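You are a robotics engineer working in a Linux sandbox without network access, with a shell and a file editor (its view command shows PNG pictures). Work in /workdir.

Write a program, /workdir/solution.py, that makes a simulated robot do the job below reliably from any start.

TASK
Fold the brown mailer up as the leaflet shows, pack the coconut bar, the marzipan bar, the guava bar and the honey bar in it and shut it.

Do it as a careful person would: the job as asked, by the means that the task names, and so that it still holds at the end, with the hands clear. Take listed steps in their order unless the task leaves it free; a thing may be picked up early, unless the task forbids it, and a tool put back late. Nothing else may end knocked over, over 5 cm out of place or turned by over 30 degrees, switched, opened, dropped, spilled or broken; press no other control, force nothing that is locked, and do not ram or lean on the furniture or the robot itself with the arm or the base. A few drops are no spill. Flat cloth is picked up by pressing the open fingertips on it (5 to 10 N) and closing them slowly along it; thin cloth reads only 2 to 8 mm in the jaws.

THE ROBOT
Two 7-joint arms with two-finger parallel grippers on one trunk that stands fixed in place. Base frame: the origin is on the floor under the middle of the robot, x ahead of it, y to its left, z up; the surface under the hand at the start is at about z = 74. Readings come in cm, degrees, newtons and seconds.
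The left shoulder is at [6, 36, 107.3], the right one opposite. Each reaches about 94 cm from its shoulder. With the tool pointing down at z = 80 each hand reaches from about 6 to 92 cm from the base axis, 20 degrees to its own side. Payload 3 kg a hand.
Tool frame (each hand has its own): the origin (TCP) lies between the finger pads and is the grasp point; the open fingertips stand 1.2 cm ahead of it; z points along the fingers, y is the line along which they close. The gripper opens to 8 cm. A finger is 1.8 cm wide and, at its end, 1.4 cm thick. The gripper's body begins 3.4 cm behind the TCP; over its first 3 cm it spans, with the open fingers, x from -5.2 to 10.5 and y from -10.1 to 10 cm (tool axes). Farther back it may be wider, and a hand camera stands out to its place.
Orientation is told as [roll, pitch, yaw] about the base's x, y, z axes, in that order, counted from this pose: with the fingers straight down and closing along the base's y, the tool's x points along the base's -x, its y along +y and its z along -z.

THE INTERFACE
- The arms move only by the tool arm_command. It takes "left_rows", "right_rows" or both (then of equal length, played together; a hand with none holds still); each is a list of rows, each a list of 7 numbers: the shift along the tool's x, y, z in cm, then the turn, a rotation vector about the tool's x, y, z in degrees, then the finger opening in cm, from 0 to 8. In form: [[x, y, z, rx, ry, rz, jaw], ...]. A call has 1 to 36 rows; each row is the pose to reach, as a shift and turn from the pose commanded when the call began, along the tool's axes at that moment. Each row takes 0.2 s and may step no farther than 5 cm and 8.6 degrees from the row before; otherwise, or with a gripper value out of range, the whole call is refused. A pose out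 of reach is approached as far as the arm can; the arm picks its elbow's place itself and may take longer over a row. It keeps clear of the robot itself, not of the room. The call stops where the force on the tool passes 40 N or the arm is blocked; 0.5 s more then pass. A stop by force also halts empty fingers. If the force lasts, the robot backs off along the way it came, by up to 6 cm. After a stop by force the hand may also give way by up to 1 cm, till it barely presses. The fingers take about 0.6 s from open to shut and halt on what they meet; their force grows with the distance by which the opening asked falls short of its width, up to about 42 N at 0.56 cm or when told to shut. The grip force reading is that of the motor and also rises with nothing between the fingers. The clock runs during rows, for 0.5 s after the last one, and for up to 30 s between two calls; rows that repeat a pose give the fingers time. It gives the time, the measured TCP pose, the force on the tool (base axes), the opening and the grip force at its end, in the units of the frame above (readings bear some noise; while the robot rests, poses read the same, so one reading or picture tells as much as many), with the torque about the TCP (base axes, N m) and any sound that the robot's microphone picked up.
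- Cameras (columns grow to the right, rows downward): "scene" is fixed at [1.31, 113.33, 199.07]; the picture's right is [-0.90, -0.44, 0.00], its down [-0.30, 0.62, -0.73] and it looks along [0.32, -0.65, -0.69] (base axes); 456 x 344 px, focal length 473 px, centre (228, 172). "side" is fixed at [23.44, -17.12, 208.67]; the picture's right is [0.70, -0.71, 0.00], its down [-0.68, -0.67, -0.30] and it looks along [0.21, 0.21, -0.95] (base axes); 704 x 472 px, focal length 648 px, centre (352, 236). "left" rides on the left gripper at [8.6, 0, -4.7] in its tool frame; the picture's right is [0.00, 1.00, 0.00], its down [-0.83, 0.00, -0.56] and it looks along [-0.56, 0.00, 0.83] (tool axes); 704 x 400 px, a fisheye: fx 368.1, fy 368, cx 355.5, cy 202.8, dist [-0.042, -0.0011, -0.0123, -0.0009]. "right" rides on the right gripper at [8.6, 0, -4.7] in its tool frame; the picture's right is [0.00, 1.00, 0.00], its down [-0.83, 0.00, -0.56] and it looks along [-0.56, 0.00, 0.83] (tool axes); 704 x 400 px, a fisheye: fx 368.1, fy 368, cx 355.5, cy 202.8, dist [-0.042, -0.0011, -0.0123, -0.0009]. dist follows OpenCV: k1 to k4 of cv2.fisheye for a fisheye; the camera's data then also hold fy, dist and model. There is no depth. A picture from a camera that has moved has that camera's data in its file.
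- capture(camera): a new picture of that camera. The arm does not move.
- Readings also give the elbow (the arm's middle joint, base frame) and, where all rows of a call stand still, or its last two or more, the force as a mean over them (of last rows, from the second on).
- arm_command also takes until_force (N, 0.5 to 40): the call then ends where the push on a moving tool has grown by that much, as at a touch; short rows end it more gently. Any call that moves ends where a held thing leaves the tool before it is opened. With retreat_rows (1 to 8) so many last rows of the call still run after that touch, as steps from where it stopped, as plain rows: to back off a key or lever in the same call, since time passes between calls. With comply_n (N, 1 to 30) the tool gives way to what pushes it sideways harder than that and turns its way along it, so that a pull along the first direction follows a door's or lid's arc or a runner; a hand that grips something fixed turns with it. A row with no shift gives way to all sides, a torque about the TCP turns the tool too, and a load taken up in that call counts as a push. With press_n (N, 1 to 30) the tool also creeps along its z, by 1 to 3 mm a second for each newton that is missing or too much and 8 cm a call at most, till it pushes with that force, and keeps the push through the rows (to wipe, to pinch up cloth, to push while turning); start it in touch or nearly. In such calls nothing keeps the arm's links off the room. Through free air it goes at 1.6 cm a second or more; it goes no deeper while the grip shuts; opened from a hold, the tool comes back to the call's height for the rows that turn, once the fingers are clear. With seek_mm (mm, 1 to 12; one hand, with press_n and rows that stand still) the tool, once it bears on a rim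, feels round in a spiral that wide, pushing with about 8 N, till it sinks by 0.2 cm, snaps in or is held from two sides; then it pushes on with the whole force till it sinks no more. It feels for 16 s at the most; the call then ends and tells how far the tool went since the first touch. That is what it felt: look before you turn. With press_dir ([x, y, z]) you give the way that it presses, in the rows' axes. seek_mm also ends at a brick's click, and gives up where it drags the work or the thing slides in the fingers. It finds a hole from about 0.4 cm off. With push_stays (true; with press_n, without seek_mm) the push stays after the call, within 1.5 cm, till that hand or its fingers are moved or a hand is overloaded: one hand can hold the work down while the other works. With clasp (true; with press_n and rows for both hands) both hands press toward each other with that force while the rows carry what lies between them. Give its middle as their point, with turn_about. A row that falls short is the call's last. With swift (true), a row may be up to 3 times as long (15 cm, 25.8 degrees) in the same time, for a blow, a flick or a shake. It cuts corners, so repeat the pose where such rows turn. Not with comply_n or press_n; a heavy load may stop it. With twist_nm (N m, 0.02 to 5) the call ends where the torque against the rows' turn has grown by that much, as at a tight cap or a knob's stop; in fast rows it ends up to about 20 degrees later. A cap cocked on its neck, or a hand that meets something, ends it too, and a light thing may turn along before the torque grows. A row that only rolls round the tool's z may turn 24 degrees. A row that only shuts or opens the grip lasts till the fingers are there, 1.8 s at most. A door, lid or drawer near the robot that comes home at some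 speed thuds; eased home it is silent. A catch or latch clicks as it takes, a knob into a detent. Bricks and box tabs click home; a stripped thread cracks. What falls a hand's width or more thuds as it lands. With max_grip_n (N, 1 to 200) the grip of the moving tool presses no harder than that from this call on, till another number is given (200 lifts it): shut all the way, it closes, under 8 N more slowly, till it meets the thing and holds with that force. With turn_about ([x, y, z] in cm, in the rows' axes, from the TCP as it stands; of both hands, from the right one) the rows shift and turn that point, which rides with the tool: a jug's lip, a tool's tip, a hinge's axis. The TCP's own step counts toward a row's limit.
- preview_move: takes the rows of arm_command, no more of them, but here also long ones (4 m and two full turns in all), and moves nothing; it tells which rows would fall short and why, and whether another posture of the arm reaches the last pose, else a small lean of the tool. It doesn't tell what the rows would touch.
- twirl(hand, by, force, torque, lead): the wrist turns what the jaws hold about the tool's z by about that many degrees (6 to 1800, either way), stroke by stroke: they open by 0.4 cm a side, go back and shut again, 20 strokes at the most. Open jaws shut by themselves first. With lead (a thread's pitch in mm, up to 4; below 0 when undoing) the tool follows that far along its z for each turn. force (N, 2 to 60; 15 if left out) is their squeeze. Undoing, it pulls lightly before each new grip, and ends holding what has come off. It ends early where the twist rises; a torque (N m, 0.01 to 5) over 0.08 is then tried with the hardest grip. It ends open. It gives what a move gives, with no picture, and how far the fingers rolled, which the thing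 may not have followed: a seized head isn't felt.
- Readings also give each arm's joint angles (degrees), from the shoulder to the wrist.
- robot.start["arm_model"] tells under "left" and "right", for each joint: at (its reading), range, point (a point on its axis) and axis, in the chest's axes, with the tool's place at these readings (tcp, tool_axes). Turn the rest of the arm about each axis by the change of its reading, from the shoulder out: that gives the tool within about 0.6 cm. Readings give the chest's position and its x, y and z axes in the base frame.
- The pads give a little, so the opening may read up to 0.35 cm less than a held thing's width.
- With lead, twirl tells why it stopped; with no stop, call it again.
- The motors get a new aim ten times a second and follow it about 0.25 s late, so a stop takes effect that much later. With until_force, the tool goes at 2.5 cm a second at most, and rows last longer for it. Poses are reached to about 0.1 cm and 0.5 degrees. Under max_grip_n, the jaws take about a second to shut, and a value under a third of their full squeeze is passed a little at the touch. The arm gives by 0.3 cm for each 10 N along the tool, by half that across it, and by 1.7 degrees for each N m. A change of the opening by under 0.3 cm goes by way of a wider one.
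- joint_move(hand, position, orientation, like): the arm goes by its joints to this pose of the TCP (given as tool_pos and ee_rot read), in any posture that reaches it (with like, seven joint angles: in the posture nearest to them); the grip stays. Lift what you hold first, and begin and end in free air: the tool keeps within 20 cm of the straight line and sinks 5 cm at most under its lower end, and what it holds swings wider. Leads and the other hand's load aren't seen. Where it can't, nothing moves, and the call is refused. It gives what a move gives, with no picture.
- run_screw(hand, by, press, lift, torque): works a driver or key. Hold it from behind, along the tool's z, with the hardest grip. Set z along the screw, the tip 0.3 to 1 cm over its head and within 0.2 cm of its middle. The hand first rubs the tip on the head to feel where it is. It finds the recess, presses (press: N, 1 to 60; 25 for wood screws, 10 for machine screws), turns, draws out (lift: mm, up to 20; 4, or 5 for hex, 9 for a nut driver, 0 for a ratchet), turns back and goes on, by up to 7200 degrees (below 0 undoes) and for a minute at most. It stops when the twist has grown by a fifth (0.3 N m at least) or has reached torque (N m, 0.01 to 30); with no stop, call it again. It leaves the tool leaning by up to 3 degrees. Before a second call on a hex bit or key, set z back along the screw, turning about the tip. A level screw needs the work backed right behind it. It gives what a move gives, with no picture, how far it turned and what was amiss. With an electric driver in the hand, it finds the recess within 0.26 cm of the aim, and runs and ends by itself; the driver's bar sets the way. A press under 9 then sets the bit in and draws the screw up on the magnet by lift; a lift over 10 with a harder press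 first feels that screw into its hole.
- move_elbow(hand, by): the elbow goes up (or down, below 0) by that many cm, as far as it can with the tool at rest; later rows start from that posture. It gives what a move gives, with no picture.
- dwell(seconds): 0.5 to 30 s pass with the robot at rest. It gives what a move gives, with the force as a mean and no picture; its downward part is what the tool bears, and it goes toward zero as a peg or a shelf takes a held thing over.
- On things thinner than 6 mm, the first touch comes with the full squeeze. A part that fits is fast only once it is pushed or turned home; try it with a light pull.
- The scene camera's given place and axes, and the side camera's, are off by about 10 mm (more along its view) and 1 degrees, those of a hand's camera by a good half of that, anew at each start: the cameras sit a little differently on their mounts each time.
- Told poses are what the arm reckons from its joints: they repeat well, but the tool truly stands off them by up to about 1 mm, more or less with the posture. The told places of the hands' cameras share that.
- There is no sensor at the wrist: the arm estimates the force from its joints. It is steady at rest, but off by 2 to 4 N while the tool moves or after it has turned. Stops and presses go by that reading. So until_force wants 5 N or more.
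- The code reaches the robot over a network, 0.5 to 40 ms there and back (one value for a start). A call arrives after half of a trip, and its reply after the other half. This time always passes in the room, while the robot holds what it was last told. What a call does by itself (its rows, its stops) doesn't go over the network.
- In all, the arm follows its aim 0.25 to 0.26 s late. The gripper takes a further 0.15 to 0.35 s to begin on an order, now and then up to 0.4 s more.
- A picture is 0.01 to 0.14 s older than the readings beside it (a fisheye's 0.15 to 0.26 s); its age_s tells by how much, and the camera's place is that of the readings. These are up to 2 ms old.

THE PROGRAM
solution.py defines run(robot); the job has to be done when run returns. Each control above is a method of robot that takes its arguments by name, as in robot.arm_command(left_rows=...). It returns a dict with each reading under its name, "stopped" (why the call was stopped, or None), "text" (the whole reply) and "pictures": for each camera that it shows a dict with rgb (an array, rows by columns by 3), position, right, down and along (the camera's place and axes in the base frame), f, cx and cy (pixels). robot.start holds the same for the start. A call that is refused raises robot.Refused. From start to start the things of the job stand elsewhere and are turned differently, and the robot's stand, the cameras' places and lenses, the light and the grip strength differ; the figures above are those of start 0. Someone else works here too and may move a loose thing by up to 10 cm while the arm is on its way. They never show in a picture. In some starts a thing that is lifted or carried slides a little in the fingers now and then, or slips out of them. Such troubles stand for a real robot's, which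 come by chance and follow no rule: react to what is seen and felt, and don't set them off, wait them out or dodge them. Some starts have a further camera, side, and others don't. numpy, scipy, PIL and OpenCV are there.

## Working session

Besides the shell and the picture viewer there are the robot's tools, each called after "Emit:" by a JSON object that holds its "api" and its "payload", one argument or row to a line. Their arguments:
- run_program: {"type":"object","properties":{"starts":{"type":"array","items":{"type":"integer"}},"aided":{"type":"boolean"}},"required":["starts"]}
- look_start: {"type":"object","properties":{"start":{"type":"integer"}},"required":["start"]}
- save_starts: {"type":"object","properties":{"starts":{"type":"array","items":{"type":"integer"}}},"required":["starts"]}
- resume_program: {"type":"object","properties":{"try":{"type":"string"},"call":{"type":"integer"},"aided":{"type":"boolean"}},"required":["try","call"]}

Start 0 reads:
clock: 0.0
left_tool_pos: [50.03, 30.18, 103.48]
left_ee_rot: [0.0, 0.0, 0.0]
left_force: [0.0, 0.0, 0.0]
left_moment: [0.0, 0.0, 0.0]
left_gripper_width: 8.01
left_finger_force: 0.0
left_joint angles: [3.0, -15.3, 4.4, 141.1, 1.4, 54.2, 6.4]
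left_elbow: [5.6, 35.4, 139.99]
right_tool_pos: [54.44, -21.74, 105.99]
right_ee_rot: [0.0, 0.0, 0.0]
right_force: [0.0, 0.0, 0.0]
right_moment: [0.0, 0.0, 0.0]
right_gripper_width: 8.01
right_finger_force: 0.1
right_joint angles: [10.7, -6.5, 5.6, 127.9, 0.7, 58.6, 15.9]
right_elbow: [10.29, -34.41, 139.6]
chest position: [-0.0, -0.0, 107.31]
chest axes: [[1.0, -0.0002, 0.0], [0.0002, 1.0, 0.0], [0.0, 0.0, 1.0]]
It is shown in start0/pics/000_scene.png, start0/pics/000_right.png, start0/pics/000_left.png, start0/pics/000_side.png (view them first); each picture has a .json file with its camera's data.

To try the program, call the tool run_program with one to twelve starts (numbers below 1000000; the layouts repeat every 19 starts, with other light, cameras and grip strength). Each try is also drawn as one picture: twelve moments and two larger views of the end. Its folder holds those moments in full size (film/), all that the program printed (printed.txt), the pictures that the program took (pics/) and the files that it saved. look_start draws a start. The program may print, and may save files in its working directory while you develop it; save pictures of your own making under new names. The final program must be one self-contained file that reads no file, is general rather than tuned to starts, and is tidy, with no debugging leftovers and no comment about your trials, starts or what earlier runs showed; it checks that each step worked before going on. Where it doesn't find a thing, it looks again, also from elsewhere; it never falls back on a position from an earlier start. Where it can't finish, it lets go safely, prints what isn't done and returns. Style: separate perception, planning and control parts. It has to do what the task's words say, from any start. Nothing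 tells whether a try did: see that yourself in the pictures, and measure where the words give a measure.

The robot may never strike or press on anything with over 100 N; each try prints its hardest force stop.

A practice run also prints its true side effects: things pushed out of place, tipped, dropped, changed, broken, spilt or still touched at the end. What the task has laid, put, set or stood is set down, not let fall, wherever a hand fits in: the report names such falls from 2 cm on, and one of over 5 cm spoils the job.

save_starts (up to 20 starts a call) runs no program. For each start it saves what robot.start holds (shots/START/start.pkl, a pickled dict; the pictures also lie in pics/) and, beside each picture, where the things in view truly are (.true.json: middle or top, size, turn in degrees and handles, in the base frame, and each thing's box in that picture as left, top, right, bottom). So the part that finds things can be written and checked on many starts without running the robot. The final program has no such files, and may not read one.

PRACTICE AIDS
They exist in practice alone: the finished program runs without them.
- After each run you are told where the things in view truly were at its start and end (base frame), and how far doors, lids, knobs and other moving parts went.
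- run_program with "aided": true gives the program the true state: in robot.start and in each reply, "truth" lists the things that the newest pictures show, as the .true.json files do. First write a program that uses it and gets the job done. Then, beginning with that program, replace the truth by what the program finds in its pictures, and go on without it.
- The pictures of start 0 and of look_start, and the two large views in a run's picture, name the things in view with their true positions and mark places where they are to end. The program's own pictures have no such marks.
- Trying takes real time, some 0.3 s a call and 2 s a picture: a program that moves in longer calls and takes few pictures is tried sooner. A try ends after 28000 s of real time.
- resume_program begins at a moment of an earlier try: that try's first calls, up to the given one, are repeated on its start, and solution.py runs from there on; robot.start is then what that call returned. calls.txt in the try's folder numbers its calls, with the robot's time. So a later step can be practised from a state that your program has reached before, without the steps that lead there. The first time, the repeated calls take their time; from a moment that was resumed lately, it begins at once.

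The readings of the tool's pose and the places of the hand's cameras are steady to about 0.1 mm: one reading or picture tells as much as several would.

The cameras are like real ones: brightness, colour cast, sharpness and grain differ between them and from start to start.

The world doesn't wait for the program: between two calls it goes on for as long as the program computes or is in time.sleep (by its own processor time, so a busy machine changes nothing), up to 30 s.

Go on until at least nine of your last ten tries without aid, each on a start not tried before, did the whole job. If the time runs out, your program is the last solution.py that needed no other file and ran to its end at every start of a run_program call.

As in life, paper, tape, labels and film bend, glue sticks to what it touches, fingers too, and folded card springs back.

```bash
cd /workdir && ls -laR . | head -50 && cat start0/pics/*.json; nproc; free -g; python3 -V
```

```text
.:
total 16
drwxr-xr-x  4 agent agent 4096 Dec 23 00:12 .
drwxr-xr-x 22 root  root  4096 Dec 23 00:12 ..
drwxr-xr-x  2 agent agent 4096 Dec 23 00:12 pics
drwxr-xr-x  3 agent agent 4096 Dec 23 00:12 start0

./pics:
total 8
drwxr-xr-x 2 agent agent 4096 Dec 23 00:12 .
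drwxr-xr-x 4 agent agent 4096 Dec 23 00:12 ..

./start0:
total 12
drwxr-xr-x 3 agent agent 4096 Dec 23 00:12 .
drwxr-xr-x 4 agent agent 4096 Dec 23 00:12 ..
drwxr-xr-x 2 agent agent 4096 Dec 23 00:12 pics

./start0/pics:
total 1584
drwxr-xr-x 2 agent agent   4096 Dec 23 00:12 .
drwxr-xr-x 3 agent agent   4096 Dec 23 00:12 ..
-rw-r--r-- 1 agent agent    270 Jan  1  1970 000_left.json
-rw-r--r-- 1 agent agent 411069 Jan  1  1970 000_left.png
-rw-r--r-- 1 agent agent    270 Jan  1  1970 000_right.json
-rw-r--r-- 1 agent agent 430219 Jan  1  1970 000_right.png
-rw-r--r-- 1 agent agent    197 Jan  1  1970 000_scene.json
-rw-r--r-- 1 agent agent 259924 Jan  1  1970 000_scene.png
-rw-r--r-- 1 agent agent    195 Jan  1  1970 000_side.json
-rw-r--r-- 1 agent agent 486555 Jan  1  1970 000_side.png
{"position": [41.46, 30.19, 108.29], "right": [-0.0005, 1.0, -0.0002], "down": [0.8272, 0.0004, 0.562], "along": [0.562, 0.0002, -0.8272], "f": 368.1, "cx": 355.5, "cy": 202.8, "fy": 368.0, "dist": [-0.042, -0.0011, -0.0123, -0.0009], "model": "fisheye", "age_s": 0.205}{"position": [45.84, -21.71, 110.76], "right": [-0.0004, 1.0, -0.0002], "down": [0.8268, 0.0003, 0.5625], "along": [0.5625, 0.0, -0.8268], "f": 368.1, "cx": 355.5, "cy": 202.8, "fy": 368.0, "dist": [-0.042, -0.0011, -0.0123, -0.0009], "model": "fisheye", "age_s": 0.186}{"position": [1.31, 113.33, 199.07], "right": [-0.9001, -0.4358, 0.0], "down": [-0.2991, 0.6177, -0.7273], "along": [0.3169, -0.6546, -0.6863], "f": 472.6, "cx": 228.0, "cy": 172.0, "age_s": 0.061}{"position": [23.44, -17.12, 208.67], "right": [0.7025, -0.7117, 0.0], "down": [-0.6788, -0.67, -0.3005], "along": [0.2139, 0.2111, -0.9538], "f": 648.4, "cx": 352.0, "cy": 236.0, "age_s": 0.098}2
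               total        used        free      shared  buff/cache   available
Mem:               3           0           3           0           0           3
Swap:              0           0           0
Python 3.13.15
```

View /workdir/start0/pics/000_scene.png

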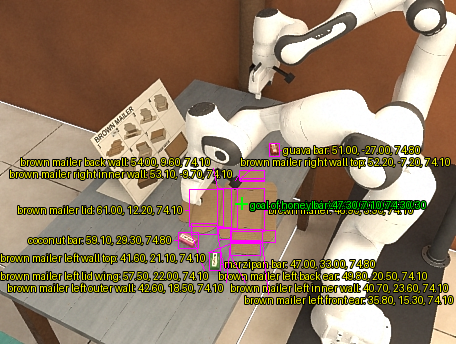

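View /workdir/start0/pics/000_side.png

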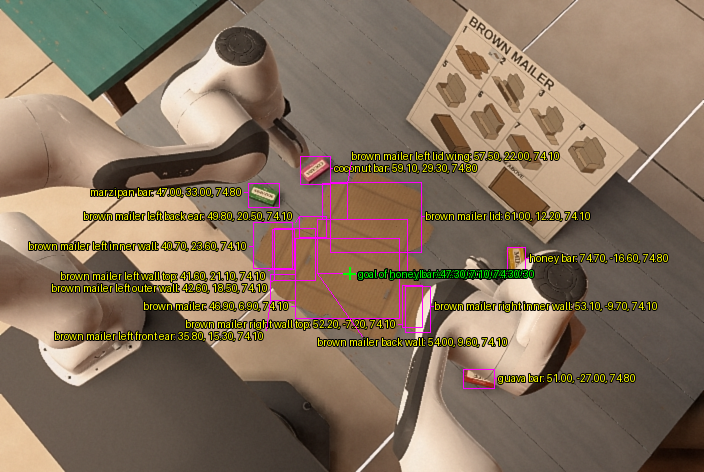

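View /workdir/start0/pics/000_left.png

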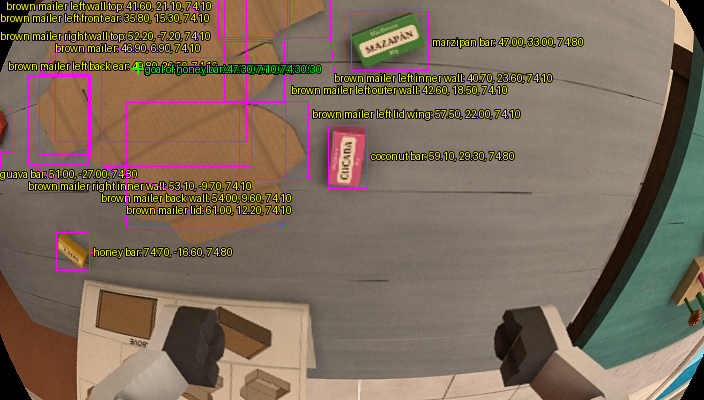

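View /workdir/start0/pics/000_right.png

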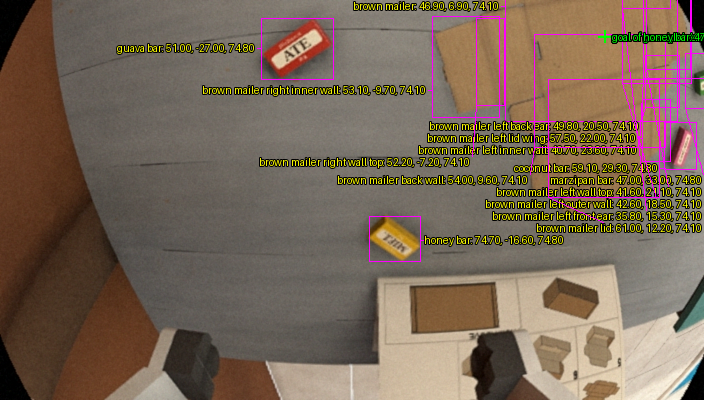

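Emit:
{"api": "save_starts", "payload": {
  "starts": [0,1,2,3,4,5,6,7,8,9,10,11,12,13,14,15,16,17,18]
}}

```text
shots/0: start.pkl, pics/000_scene.true.json, pics/000_right.true.json, pics/000_left.true.json, pics/000_side.true.json
shots/1: start.pkl, pics/000_scene.true.json, pics/000_right.true.json, pics/000_left.true.json, pics/000_side.true.json
shots/2: start.pkl, pics/000_scene.true.json, pics/000_right.true.json, pics/000_left.true.json, pics/000_side.true.json
shots/3: start.pkl, pics/000_scene.true.json, pics/000_right.true.json, pics/000_left.true.json, pics/000_side.true.json
shots/4: start.pkl, pics/000_scene.true.json, pics/000_right.true.json, pics/000_left.true.json, pics/000_side.true.json
shots/5: start.pkl, pics/000_scene.true.json, pics/000_right.true.json, pics/000_left.true.json, pics/000_side.true.json
shots/6: start.pkl, pics/000_scene.true.json, pics/000_right.true.json, pics/000_left.true.json, pics/000_side.true.json
shots/7: start.pkl, pics/000_scene.true.json, pics/000_right.true.json, pics/000_left.true.json, pics/000_side.true.json
shots/8: start.pkl, pics/000_scene.true.json, pics/000_right.true.json, pics/000_left.true.json, pics/000_side.true.json
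shots/9: start.pkl, pics/000_scene.true.json, pics/000_right.true.json, pics/000_left.true.json, pics/000_side.true.json
shots/10: start.pkl, pics/000_scene.true.json, pics/000_right.true.json, pics/000_left.true.json, pics/000_side.true.json
shots/11: start.pkl, pics/000_scene.true.json, pics/000_right.true.json, pics/000_left.true.json, pics/000_side.true.json
shots/12: start.pkl, pics/000_scene.true.json, pics/000_right.true.json, pics/000_left.true.json, pics/000_side.true.json
shots/13: start.pkl, pics/000_scene.true.json, pics/000_right.true.json, pics/000_left.true.json, pics/000_side.true.json
shots/14: start.pkl, pics/000_scene.true.json, pics/000_right.true.json, pics/000_left.true.json, pics/000_side.true.json
shots/15: start.pkl, pics/000_scene.true.json, pics/000_right.true.json, pics/000_left.true.json, pics/000_side.true.json
shots/16: start.pkl, pics/000_scene.true.json, pics/000_right.true.json, pics/000_left.true.json, pics/000_side.true.json
shots/17: start.pkl, pics/000_scene.true.json, pics/000_right.true.json, pics/000_left.true.json, pics/000_side.true.json
shots/18: start.pkl, pics/000_scene.true.json, pics/000_right.true.json, pics/000_left.true.json, pics/000_side.true.json
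```

```bash
cd /workdir && ls shots/0 shots/0/pics; cat shots/0/pics/000_side.true.json; echo; python3 -c "
import pickle
s=pickle.load(open('shots/0/start.pkl','rb'))
for k,v in s.items():
    if k=='pictures':
        for c,p in v.items(): print(c,{a:(b if a!='rgb' else b.shape) for a,b in p.items()})
    else: print(k,repr(v))
"; pip list 2>/dev/null
```

```text
shots/0:
pics
start.pkl

shots/0/pics:
000_left.json
000_left.png
000_left.true.json
000_right.json
000_right.png
000_right.true.json
000_scene.json
000_scene.png
000_scene.true.json
000_side.json
000_side.png
000_side.true.json
{"time_s": 0.0, "things": [{"name": "brown mailer", "centre": [46.9, 6.9, 74.1], "size": [19.6, 10.3, 0.3], "yaw": -70.0, "tilt": 0, "foot_top_z": [74.0, 74.3], "box": [295, 238, 399, 318]}, {"name": "coconut bar", "centre": [59.1, 29.3, 74.8], "size": [6.0, 3.2, 1.7], "yaw": 174.0, "tilt": 0, "foot_top_z": [74.0, 75.7], "box": [300, 156, 330, 184]}, {"name": "brown mailer inside", "top": [47.3, 7.1, 74.3], "size": [15.2, 7.6], "yaw": -70.0}, {"name": "marzipan bar", "centre": [47.0, 33.0, 74.8], "size": [6.0, 3.2, 1.7], "yaw": 114.0, "tilt": 0, "foot_top_z": [74.0, 75.7], "box": [248, 183, 279, 207]}, {"name": "guava bar", "centre": [51.0, -27.0, 74.8], "size": [6.0, 3.2, 1.7], "yaw": 122.0, "tilt": 0, "foot_top_z": [74.0, 75.7], "box": [463, 369, 494, 388]}, {"name": "honey bar", "centre": [74.7, -16.6, 74.8], "size": [6.0, 3.2, 1.7], "yaw": -131.0, "tilt": 0, "foot_top_z": [74.0, 75.7], "box": [507, 247, 525, 274]}, {"name": "brown mailer left back ear", "centre": [49.8, 20.5, 74.1], "handles": [[48.8, 22.0, 74.1]], "moves": "turns", "axis": [0.94, 0.35, 0.0], "pivot": [50.8, 18.5, 74.1], "now": 0.0, "shut_open": [90.0, 0.0], "box": [299, 216, 326, 237]}, {"name": "brown mailer left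 lid wing", "centre": [57.5, 22.0, 74.1], "handles": [[58.0, 23.8, 74.1]], "moves": "turns", "axis": [0.94, 0.35, 0.0], "pivot": [57.8, 20.3, 74.1], "now": 0.0, "shut_open": [90.0, 0.0], "box": [322, 183, 347, 219]}, {"name": "brown mailer left inner wall", "centre": [40.7, 23.6, 74.1], "handles": [[40.1, 25.1, 74.1]], "moves": "turns", "axis": [0.94, 0.35, 0.0], "pivot": [41.5, 21.4, 74.1], "now": 0.0, "shut_open": [90.0, 0.0], "box": [253, 222, 292, 268]}, {"name": "brown mailer left wall top", "centre": [41.6, 21.1, 74.1], "moves": "turns", "axis": [0.94, 0.35, 0.0], "pivot": [41.8, 20.7, 74.1], "now": 0.0, "shut_open": [90.0, 0.0], "box": [272, 229, 294, 269]}, {"name": "brown mailer left outer wall", "centre": [42.6, 18.5, 74.1], "moves": "turns", "axis": [0.94, 0.35, 0.0], "pivot": [43.5, 16.2, 74.1], "now": -0.0, "shut_open": [90.0, 0.0], "box": [274, 228, 315, 280]}, {"name": "brown mailer right inner wall", "centre": [53.1, -9.7, 74.1], "handles": [[53.7, -11.3, 74.1]], "moves": "turns", "axis": [-0.94, -0.35, 0.0], "pivot": [52.3, -7.5, 74.1], "now": 0.0, "shut_open": [90.0, 0.0], "box": [405, 286, 430, 332]}, {"name": "brown mailer right wall top", "centre": [52.2, -7.2, 74.1], "moves": "turns", "axis": [-0.94, -0.35, 0.0], "pivot": [52.0, -6.9, 74.1], "now": 0.0, "shut_open": [90.0, 0.0], "box": [402, 285, 422, 327]}, {"name": "brown mailer left front ear", "centre": [35.8, 15.3, 74.1], "handles": [[35.6, 17.1, 74.1]], "moves": "turns", "axis": [0.94, 0.35, 0.0], "pivot": [36.4, 13.2, 74.1], "now": -0.0, "shut_open": [90.0, 0.0], "box": [270, 274, 295, 300]}, {"name": "brown mailer back wall", "centre": [54.0, 9.6, 74.1], "moves": "turns", "axis": [0.35, -0.94, 0.0], "pivot": [51.7, 8.7, 74.1], "now": -0.0, "shut_open": [90.0, 0.0], "box": [317, 219, 407, 273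]}, {"name": "brown mailer lid", "centre": [61.0, 12.2, 74.1], "moves": "turns", "axis": [0.35, -0.94, 0.0], "pivot": [56.3, 10.4, 74.1], "now": -0.0, "shut_open": [90.0, 0.0], "box": [330, 182, 421, 252]}]}
stopped None
text 'clock: 0.0\nleft_tool_pos: [50.03, 30.18, 103.48]\nleft_ee_rot: [0.0, 0.0, 0.0]\nleft_force: [0.0, 0.0, 0.0]\nleft_moment: [0.0, 0.0, 0.0]\nleft_gripper_width: 8.01\nleft_finger_force: 0.0\nleft_joint angles: [3.0, -15.3, 4.4, 141.1, 1.4, 54.2, 6.4]\nleft_elbow: [5.6, 35.4, 139.99]\nright_tool_pos: [54.44, -21.74, 105.99]\nright_ee_rot: [0.0, 0.0, 0.0]\nright_force: [0.0, 0.0, 0.0]\nright_moment: [0.0, 0.0, 0.0]\nright_gripper_width: 8.01\nright_finger_force: 0.1\nright_joint angles: [10.7, -6.5, 5.6, 127.9, 0.7, 58.6, 15.9]\nright_elbow: [10.29, -34.41, 139.6]\nchest position: [-0.0, -0.0, 107.31]\nchest axes: [[1.0, -0.0002, 0.0], [0.0002, 1.0, 0.0], [0.0, 0.0, 1.0]]'
clock 0.0
left_tool_pos [50.03, 30.18, 103.48]
left_ee_rot [0.0, 0.0, 0.0]
left_force [0.0, 0.0, 0.0]
left_moment [0.0, 0.0, 0.0]
left_gripper_width 8.01
left_finger_force 0.0
left_joint angles [3.0, -15.3, 4.4, 141.1, 1.4, 54.2, 6.4]
left_elbow [5.6, 35.4, 139.99]
right_tool_pos [54.44, -21.74, 105.99]
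right_ee_rot [0.0, 0.0, 0.0]
right_force [0.0, 0.0, 0.0]
right_moment [0.0, 0.0, 0.0]
right_gripper_width 8.01
right_finger_force 0.1
right_joint angles [10.7, -6.5, 5.6, 127.9, 0.7, 58.6, 15.9]
right_elbow [10.29, -34.41, 139.6]
chest position [-0.0, -0.0, 107.31]
chest axes [[1.0, -0.0002, 0.0], [0.0002, 1.0, 0.0], [0.0, 0.0, 1.0]]
scene {'position': array([  1.31, 113.33, 199.07]), 'right': array([-0.9001, -0.4358,  0.    ]), 'down': array([-0.2991,  0.6177, -0.7273]), 'along': array([ 0.3169, -0.6546, -0.6863]), 'f': 472.6, 'cx': 228.0, 'cy': 172.0, 'age_s': 0.061, 'rgb': (344, 456, 3)}
right {'position': array([ 45.84, -21.71, 110.76]), 'right': array([-4.e-04,  1.e+00, -2.e-04]), 'down': array([8.268e-01, 3.000e-04, 5.625e-01]), 'along': array([ 0.5625,  0.    , -0.8268]), 'f': 368.1, 'cx': 355.5, 'cy': 202.8, 'fy': 368.0, 'dist': array([-0.042 , -0.0011, -0.0123, -0.0009]), 'model': 'fisheye', 'age_s': 0.186, 'rgb': (400, 704, 3)}
left {'position': array([ 41.46,  30.19, 108.29]), 'right': array([-5.e-04,  1.e+00, -2.e-04]), 'down': array([8.272e-01, 4.000e-04, 5.620e-01]), 'along': array([ 5.620e-01,  2.000e-04, -8.272e-01]), 'f': 368.1, 'cx': 355.5, 'cy': 202.8, 'fy': 368.0, 'dist': array([-0.042 , -0.0011, -0.0123, -0.0009]), 'model': 'fisheye', 'age_s': 0.205, 'rgb': (400, 704, 3)}
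side {'position': array([ 23.44, -17.12, 208.67]), 'right': array([ 0.7025, -0.7117,  0.    ]), 'down': array([-0.6788, -0.67  , -0.3005]), 'along': array([ 0.2139,  0.2111, -0.9538]), 'f': 648.4, 'cx': 352.0, 'cy': 236.0, 'age_s': 0.098, 'rgb': (472, 704, 3)}
arm_model {'left': {'at': [2.97, -15.33, 4.44, 141.09, 1.45, 54.22, 6.39], 'range': [[-164.0, 164.0], [-99.0, 99.0], [-164.0, 164.0], [6.0, 174.0], [-164.0, 164.0], [-33.0, 179.0], [-209.0, 119.0]], 'point': [[6.0, 36.0, 0.0], [6.0, 36.0, 0.0], [-2.35, 36.43, 30.48], [5.54, 35.38, 32.65], [41.27, 31.16, 16.88], [41.27, 31.16, 16.88], [50.01, 30.18, 6.18]], 'axis': [[0.0, 0.0, -1.0], [0.0519, 0.9987, 0.0], [0.2641, -0.0137, -0.9644], [0.1263, 0.9918, 0.0205], [-0.8061, 0.0905, 0.5848], [0.1116, 0.9938, 0.0], [0.0003, 0.0, 1.0]], 'slides': [False, False, False, False, False, False, False], 'tcp': [50.01, 30.18, -3.82], 'tool_axes': [[-1.0, 0.0003, 0.0003], [0.0003, 1.0, 0.0], [-0.0003, 0.0, -1.0]]}, 'right': {'at': [10.67, -6.54, 5.6, 127.86, 0.73, 58.63, 15.87], 'range': [[-164.0, 164.0], [-99.0, 99.0], [-164.0, 164.0], [6.0, 174.0], [-164.0, 164.0], [-33.0, 179.0], [-209.0, 119.0]], 'point': [[6.0, -36.0, 0.0], [6.0, -36.0, 0.0], [2.46, -36.67, 31.39], [10.33, -34.36, 32.33], [45.98, -24.13, 19.39], [45.98, -24.13, 19.39], [54.45, -21.73, 8.7]], 'axis': [[0.0, 0.0, 1.0], [-0.1851, 0.9827, 0.0], [-0.1119, -0.0211, 0.9935], [-0.2795, 0.9601, -0.0111], [0.8215, 0.2332, -0.5203], [-0.2732, 0.962, -0.0002], [0.0003, -0.0002, -1.0]], 'slides': [False, False, False, False, False, False, False], 'tcp': [54.45, -21.73, -1.3], 'tool_axes': [[-1.0, 0.0002, -0.0003], [0.0002, 1.0, -0.0002], [0.0003, -0.0002, -1.0]]}}
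```

```bash
cd /workdir && python3 -c "
import pickle,json,glob
for i in range(19):
    s=pickle.load(open(f'shots/{i}/start.pkl','rb'))
    th={}
    for f in glob.glob(f'shots/{i}/pics/*.true.json'):
        for t in json.load(open(f))['things']: th[t['name']]=t
    print(i, s['left_tool_pos'],s['left_ee_rot'],s['right_tool_pos'],s['right_ee_rot'],s['chest position'],list(s['pictures']))
    for n,t in th.items():
        if 'moves' not in t: print('    ',n,t.get('centre',t.get('top')),t['size'],t['yaw'])
    print('    ',[n[13:] for n,t in th.items() if 'moves' in t])
"; python3 -c "
import cv2,scipy,numpy;print(cv2.__version__,scipy.__version__,numpy.__version__)
import pkgutil;print([m.name for m in pkgutil.iter_modules() if 'site-packages' in str(m.module_finder)])"
```

```text
0 [50.03, 30.18, 103.48] [0.0, 0.0, 0.0] [54.44, -21.74, 105.99] [0.0, 0.0, 0.0] [-0.0, -0.0, 107.31] ['scene', 'right', 'left', 'side']
     brown mailer [46.9, 6.9, 74.1] [19.6, 10.3, 0.3] -70.0
     coconut bar [59.1, 29.3, 74.8] [6.0, 3.2, 1.7] 174.0
     brown mailer inside [47.3, 7.1, 74.3] [15.2, 7.6] -70.0
     marzipan bar [47.0, 33.0, 74.8] [6.0, 3.2, 1.7] 114.0
     guava bar [51.0, -27.0, 74.8] [6.0, 3.2, 1.7] 122.0
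     honey bar [74.7, -16.6, 74.8] [6.0, 3.2, 1.7] -131.0
     ['left back ear', 'left lid wing', 'left inner wall', 'left wall top', 'left outer wall', 'right inner wall', 'right wall top', 'left front ear', 'back wall', 'lid']
1 [60.93, 13.17, 105.61] [0.0, 0.0, 0.0] [45.38, -30.55, 101.27] [0.0, 0.0, -0.1] [-0.01, -0.01, 107.29] ['scene', 'right', 'left', 'side']
     brown mailer [59.7, -13.2, 74.1] [19.6, 10.3, 0.3] -98.0
     coconut bar [70.9, 8.3, 74.8] [6.0, 3.2, 1.7] 97.0
     brown mailer inside [60.1, -13.3, 74.3] [15.2, 7.6] -98.0
     marzipan bar [50.9, 5.7, 74.8] [6.0, 3.2, 1.7] 156.0
     guava bar [71.9, -39.1, 74.8] [6.0, 3.2, 1.7] -56.0
     honey bar [63.7, -56.6, 74.8] [6.0, 3.2, 1.7] 81.0
     ['right front ear', 'right inner wall', 'right wall top', 'right outer wall', 'left inner wall', 'front wall', 'left wall top', 'right back ear', 'left outer wall', 'left front ear']
2 [54.79, 16.88, 98.74] [0.1, 0.0, 0.0] [53.4, -29.75, 101.2] [-0.1, -0.1, 0.0] [0.0, -0.0, 107.3] ['scene', 'right', 'left', 'side']
     brown mailer [41.3, -8.8, 74.1] [19.6, 10.3, 0.3] 48.0
     coconut bar [45.4, 18.2, 74.8] [6.0, 3.2, 1.7] -131.0
     brown mailer inside [41.0, -8.5, 74.3] [15.2, 7.6] 48.0
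     marzipan bar [42.6, 32.0, 74.8] [6.0, 3.2, 1.7] -54.0
     guava bar [33.6, -31.0, 74.8] [6.0, 3.2, 1.7] 166.0
     honey bar [44.3, -29.1, 74.8] [6.0, 3.2, 1.7] -20.0
     ['right inner wall', 'right wall top', 'right back ear', 'right outer wall', 'right lid wing', 'left front ear', 'front wall', 'right front ear', 'left outer wall', 'left wall top']
3 [67.9, 13.12, 106.6] [0.0, 0.0, 0.0] [58.87, -36.12, 100.0] [0.0, 0.0, 0.0] [-0.01, 0.01, 107.3] ['scene', 'right', 'left', 'side']
     brown mailer [57.6, -8.7, 74.1] [19.6, 10.3, 0.3] -105.0
     coconut bar [52.0, 15.3, 74.8] [6.0, 3.2, 1.7] -114.0
     brown mailer inside [58.0, -8.8, 74.3] [15.2, 7.6] -105.0
     marzipan bar [60.6, 18.6, 74.8] [6.0, 3.2, 1.7] -159.0
     guava bar [61.3, -35.2, 74.8] [6.0, 3.2, 1.7] -36.0
     honey bar [74.5, -35.2, 74.8] [6.0, 3.2, 1.7] 25.0
     ['right inner wall', 'right wall top', 'right back ear', 'right outer wall', 'right lid wing', 'left inner wall', 'right front ear', 'left wall top', 'left outer wall', 'left back ear']
4 [45.41, 25.17, 103.16] [0.0, 0.1, -0.1] [50.24, -18.39, 99.03] [0.0, 0.0, -0.1] [0.01, -0.0, 107.31] ['scene', 'right', 'left', 'side']
     brown mailer [49.1, 5.4, 74.1] [19.6, 10.3, 0.3] 109.0
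     coconut bar [46.3, 37.9, 74.8] [6.0, 3.2, 1.7] -159.0
     brown mailer inside [48.7, 5.3, 74.3] [15.2, 7.6] 109.0
     marzipan bar [56.1, 35.6, 74.8] [6.0, 3.2, 1.7] -8.0
     guava bar [61.3, -23.9, 74.8] [6.0, 3.2, 1.7] 163.0
     honey bar [41.5, -31.4, 74.8] [6.0, 3.2, 1.7] -162.0
     ['left inner wall', 'left wall top', 'left back ear', 'left outer wall', 'left lid wing', 'right inner wall', 'right wall top', 'right outer wall', 'right front ear', 'left front ear']
5 [51.39, 25.45, 97.75] [0.0, 0.0, 0.0] [58.92, -25.7, 101.73] [0.0, 0.0, 0.0] [-0.0, 0.01, 107.29] ['scene', 'right', 'left', 'side']
     brown mailer [65.9, 6.4, 74.1] [19.6, 10.3, 0.3] -174.0
     coconut bar [56.0, 33.3, 74.8] [6.0, 3.2, 1.7] 46.0
     brown mailer inside [66.0, 6.0, 74.3] [15.2, 7.6] -174.0
     marzipan bar [64.3, 23.5, 74.8] [6.0, 3.2, 1.7] 21.0
     guava bar [52.6, -34.8, 74.8] [6.0, 3.2, 1.7] 80.0
     honey bar [61.7, -39.2, 74.8] [6.0, 3.2, 1.7] -24.0
     ['right front ear', 'front wall', 'tuck flap', 'right outer wall', 'right wall top', 'right inner wall', 'right lid wing', 'lid', 'left front ear', 'right back ear']
6 [53.17, 28.22, 106.43] [0.0, 0.0, 0.0] [54.71, -21.87, 102.19] [0.0, 0.0, 0.0] [-0.01, 0.0, 107.31] ['scene', 'right', 'left', 'side']
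     brown mailer [45.6, -0.2, 74.1] [19.6, 10.3, 0.3] -73.0
     coconut bar [50.8, 27.6, 74.8] [6.0, 3.2, 1.7] -127.0
     brown mailer inside [45.9, -0.1, 74.3] [15.2, 7.6] -73.0
     marzipan bar [60.8, 32.0, 74.8] [6.0, 3.2, 1.7] -99.0
     guava bar [42.4, -32.3, 74.8] [6.0, 3.2, 1.7] -128.0
     honey bar [69.5, -11.4, 74.8] [6.0, 3.2, 1.7] -112.0
     ['right inner wall', 'right wall top', 'right outer wall', 'right back ear', 'right front ear', 'right lid wing', 'left lid wing', 'left back ear', 'left inner wall', 'back wall']
7 [59.92, 19.22, 101.27] [0.0, 0.0, 0.0] [48.41, -26.74, 104.7] [0.0, 0.0, 0.0] [0.0, -0.0, 107.29] ['scene', 'right', 'left', 'side']
     brown mailer [66.9, 3.1, 74.1] [19.6, 10.3, 0.3] 146.0
     coconut bar [60.8, 23.6, 74.8] [6.0, 3.2, 1.7] -45.0
     brown mailer inside [66.6, 2.8, 74.3] [15.2, 7.6] 146.0
     marzipan bar [49.0, 26.3, 74.8] [6.0, 3.2, 1.7] 176.0
     guava bar [55.6, -30.9, 74.8] [6.0, 3.2, 1.7] -156.0
     honey bar [68.7, -31.0, 74.8] [6.0, 3.2, 1.7] -139.0
     ['right front ear', 'right wall top', 'right outer wall', 'right inner wall', 'front wall', 'right back ear', 'tuck flap', 'back wall', 'lid', 'right lid wing']
8 [51.34, 7.53, 98.02] [0.0, 0.0, 0.0] [48.37, -40.1, 97.59] [0.0, 0.0, 0.0] [-0.01, -0.01, 107.3] ['scene', 'right', 'left', 'side']
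     brown mailer [46.1, -14.5, 74.1] [19.6, 10.3, 0.3] -105.0
     coconut bar [52.9, 11.8, 74.8] [6.0, 3.2, 1.7] 46.0
     brown mailer inside [46.5, -14.6, 74.3] [15.2, 7.6] -105.0
     marzipan bar [43.3, 19.9, 74.8] [6.0, 3.2, 1.7] -6.0
     guava bar [61.6, -41.0, 74.8] [6.0, 3.2, 1.7] -107.0
     honey bar [37.1, -41.1, 74.8] [6.0, 3.2, 1.7] -90.0
     ['left inner wall', 'left wall top', 'right inner wall', 'left outer wall', 'right back ear', 'right wall top', 'left front ear', 'left back ear', 'right outer wall', 'right lid wing']
9 [63.25, 23.83, 106.44] [0.0, 0.0, 0.0] [49.14, -31.41, 107.49] [0.0, 0.0, 0.0] [0.0, -0.0, 107.3] ['scene', 'right', 'left', 'side']
     brown mailer [43.7, -5.3, 74.1] [19.6, 10.3, 0.3] -124.0
     coconut bar [40.2, 16.8, 74.8] [6.0, 3.2, 1.7] -13.0
     brown mailer inside [44.0, -5.5, 74.3] [15.2, 7.6] -124.0
     marzipan bar [69.1, 21.7, 74.8] [6.0, 3.2, 1.7] 66.0
     guava bar [36.6, -29.4, 74.8] [6.0, 3.2, 1.7] -3.0
     honey bar [67.3, -27.9, 74.8] [6.0, 3.2, 1.7] -25.0
     ['right lid wing', 'right back ear', 'left inner wall', 'left wall top', 'tuck flap', 'lid', 'right inner wall', 'right wall top', 'right outer wall', 'left outer wall']
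10 [58.99, 33.14, 98.73] [0.0, 0.0, 0.0] [49.09, -19.46, 103.06] [0.0, 0.0, 0.0] [0.02, -0.0, 107.29] ['scene', 'right', 'left', 'side']
     brown mailer [57.2, 4.3, 74.1] [19.6, 10.3, 0.3] 108.0
     coconut bar [49.8, 42.6, 74.8] [6.0, 3.2, 1.7] 175.0
     brown mailer inside [56.8, 4.2, 74.3] [15.2, 7.6] 108.0
     marzipan bar [38.1, 21.3, 74.8] [6.0, 3.2, 1.7] -152.0
     guava bar [46.7, -21.7, 74.8] [6.0, 3.2, 1.7] -134.0
     honey bar [46.1, -34.7, 74.8] [6.0, 3.2, 1.7] 118.0
     ['right inner wall', 'right front ear', 'right wall top', 'right outer wall', 'left lid wing', 'left back ear', 'left inner wall', 'left wall top', 'left outer wall', 'right back ear']
11 [55.22, 16.33, 103.55] [0.0, 0.0, -0.1] [57.43, -26.58, 103.42] [0.0, 0.0, 0.0] [-0.0, -0.02, 107.28] ['scene', 'right', 'left', 'side']
     brown mailer [44.6, -1.1, 74.1] [19.6, 10.3, 0.3] -79.0
     coconut bar [41.9, 29.4, 74.8] [6.0, 3.2, 1.7] 19.0
     brown mailer inside [45.0, -1.0, 74.3] [15.2, 7.6] -79.0
     marzipan bar [51.6, 22.3, 74.8] [6.0, 3.2, 1.7] 94.0
     guava bar [47.1, -39.5, 74.8] [6.0, 3.2, 1.7] -54.0
     honey bar [61.6, -23.1, 74.8] [6.0, 3.2, 1.7] 65.0
     ['left lid wing', 'left back ear', 'right inner wall', 'left wall top', 'left outer wall', 'left inner wall', 'right wall top', 'lid', 'right back ear', 'back wall']
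12 [55.8, 29.41, 105.97] [0.0, 0.0, 0.0] [55.96, -27.76, 101.85] [0.0, 0.0, 0.0] [-0.01, -0.0, 107.31] ['scene', 'right', 'left', 'side']
     brown mailer [41.6, 1.6, 74.1] [19.6, 10.3, 0.3] -72.0
     coconut bar [41.4, 32.1, 74.8] [6.0, 3.2, 1.7] -51.0
     brown mailer inside [42.0, 1.8, 74.3] [15.2, 7.6] -72.0
     marzipan bar [46.3, 24.1, 74.8] [6.0, 3.2, 1.7] 15.0
     guava bar [32.7, -29.9, 74.8] [6.0, 3.2, 1.7] -153.0
     honey bar [55.9, -33.8, 74.8] [6.0, 3.2, 1.7] -10.0
     leaflet [78.3, 10.0, 87.3] [42.0, 19.3, 26.5] -85.0
     ['right inner wall', 'right wall top', 'left lid wing', 'right outer wall', 'right back ear', 'left back ear', 'right front ear', 'right lid wing', 'tuck flap']
13 [58.55, 26.09, 97.81] [0.0, 0.0, -0.1] [48.85, -24.62, 106.75] [0.0, -0.1, 0.0] [-0.01, 0.02, 107.3] ['scene', 'right', 'left', 'side']
     brown mailer [50.4, 0.3, 74.1] [19.6, 10.3, 0.3] 167.0
     coconut bar [42.6, 27.5, 74.8] [6.0, 3.2, 1.7] 174.0
     brown mailer inside [50.3, -0.1, 74.3] [15.2, 7.6] 167.0
     marzipan bar [42.2, 34.1, 74.8] [6.0, 3.2, 1.7] -175.0
     guava bar [63.4, -31.7, 74.8] [6.0, 3.2, 1.7] 122.0
     honey bar [41.0, -35.0, 74.8] [6.0, 3.2, 1.7] -14.0
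     ['front wall', 'left front ear', 'tuck flap', 'right front ear', 'lid', 'left lid wing', 'right lid wing', 'back wall', 'left outer wall', 'left back ear']
14 [48.23, 5.08, 101.56] [0.0, 0.0, -0.1] [40.06, -34.68, 98.33] [0.0, 0.0, 0.0] [-0.01, -0.0, 107.31] ['scene', 'right', 'left', 'side']
     brown mailer [56.4, -19.1, 74.1] [19.6, 10.3, 0.3] 45.0
     coconut bar [52.0, 12.1, 74.8] [6.0, 3.2, 1.7] 111.0
     brown mailer inside [56.1, -18.9, 74.3] [15.2, 7.6] 45.0
     marzipan bar [68.5, 8.8, 74.8] [6.0, 3.2, 1.7] -145.0
     guava bar [57.1, -51.2, 74.8] [6.0, 3.2, 1.7] -175.0
     honey bar [77.8, -46.9, 74.8] [6.0, 3.2, 1.7] 58.0
     ['left inner wall', 'left wall top', 'left outer wall', 'left back ear', 'left front ear', 'right lid wing', 'tuck flap', 'lid', 'left lid wing', 'right back ear']
15 [66.82, 15.95, 101.64] [0.0, -0.1, 0.0] [52.16, -25.85, 106.51] [0.0, 0.0, 0.0] [0.0, -0.0, 107.31] ['scene', 'right', 'left', 'side']
     brown mailer [49.3, -9.1, 74.1] [19.6, 10.3, 0.3] 163.0
     coconut bar [34.8, 14.3, 74.8] [6.0, 3.2, 1.7] 128.0
     brown mailer inside [49.2, -9.5, 74.3] [15.2, 7.6] 163.0
     marzipan bar [50.1, 32.2, 74.8] [6.0, 3.2, 1.7] 33.0
     guava bar [65.2, -25.5, 74.8] [6.0, 3.2, 1.7] 35.0
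     honey bar [37.0, -39.2, 74.8] [6.0, 3.2, 1.7] -133.0
     ['left lid wing', 'lid', 'left back ear', 'tuck flap', 'back wall', 'left front ear', 'left outer wall', 'front wall', 'left wall top', 'right lid wing']
16 [50.85, 16.48, 105.86] [0.0, 0.0, 0.0] [46.81, -27.69, 100.15] [0.0, 0.0, 0.0] [0.0, -0.0, 107.3] ['scene', 'right', 'left', 'side']
     brown mailer [39.9, -3.6, 74.1] [19.6, 10.3, 0.3] -33.0
     coconut bar [32.7, 22.7, 74.8] [6.0, 3.2, 1.7] -132.0
     brown mailer inside [40.1, -3.3, 74.3] [15.2, 7.6] -33.0
     marzipan bar [64.5, 25.0, 74.8] [6.0, 3.2, 1.7] -175.0
     guava bar [45.0, -50.2, 74.8] [6.0, 3.2, 1.7] -98.0
     honey bar [45.5, -23.9, 74.8] [6.0, 3.2, 1.7] 11.0
     ['right front ear', 'right inner wall', 'right wall top', 'right outer wall', 'tuck flap', 'lid', 'front wall', 'left lid wing', 'right lid wing', 'back wall']
17 [40.9, 3.01, 108.07] [0.0, 0.0, -0.2] [46.66, -32.95, 108.16] [0.0, 0.0, 0.0] [0.01, -0.01, 107.31] ['scene', 'right', 'left', 'side']
     brown mailer [67.2, -23.5, 74.1] [19.6, 10.3, 0.3] 52.0
     coconut bar [68.9, 12.0, 74.8] [6.0, 3.2, 1.7] -151.0
     brown mailer inside [66.8, -23.3, 74.3] [15.2, 7.6] 52.0
     marzipan bar [59.5, 8.7, 74.8] [6.0, 3.2, 1.7] -178.0
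     guava bar [50.2, -42.6, 74.8] [6.0, 3.2, 1.7] -112.0
     honey bar [45.8, -34.3, 74.8] [6.0, 3.2, 1.7] 19.0
     ['left back ear', 'left inner wall', 'left lid wing', 'left wall top', 'left outer wall', 'tuck flap', 'left front ear', 'back wall', 'lid', 'right lid wing']
18 [48.11, 6.04, 99.36] [0.1, 0.1, 0.0] [41.28, -36.23, 107.65] [0.0, 0.0, 0.0] [-0.01, -0.02, 107.29] ['scene', 'right', 'left', 'side']
     brown mailer [41.2, -14.3, 74.1] [19.6, 10.3, 0.3] 128.0
     coconut bar [45.3, 6.7, 74.8] [6.0, 3.2, 1.7] -75.0
     brown mailer inside [40.9, -14.6, 74.3] [15.2, 7.6] 128.0
     marzipan bar [50.2, 18.3, 74.8] [6.0, 3.2, 1.7] -11.0
     guava bar [34.7, -42.3, 74.8] [6.0, 3.2, 1.7] 129.0
     honey bar [65.1, -30.1, 74.8] [6.0, 3.2, 1.7] -137.0
     ['right front ear', 'front wall', 'right outer wall', 'right wall top', 'right inner wall', 'left lid wing', 'left back ear', 'right back ear', 'left front ear', 'left inner wall']
4.12.0 1.16.1 2.3.5
['OpenGL', 'PIL', 'absl', 'etils', 'fsspec', 'glfw', 'importlib_resources', 'mujoco', 'numpy', 'scipy', 'typing_extensions', 'zipp']
```

```bash
cd /workdir && mkdir -p v && python3 -c "
import pickle,cv2,numpy as np
s=pickle.load(open('shots/0/start.pkl','rb'))
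im=s['pictures']['side']['rgb'][:,:,::-1]
cv2.imwrite('v/a.png',cv2.resize(im[0:400,220:660],None,fx=3,fy=3,interpolation=cv2.INTER_CUBIC))
ims=[]
for i in range(19):
    s=pickle.load(open(f'shots/{i}/start.pkl','rb'))
    ims.append(cv2.resize(s['pictures']['side']['rgb'][:,:,::-1],(470,315)))
ims.append(ims[0]*0)
cv2.imwrite('v/b.png',np.vstack([np.hstack(ims[i*4:i*4+4]) for i in range(5)]))
"
```

```text
(no output)
```

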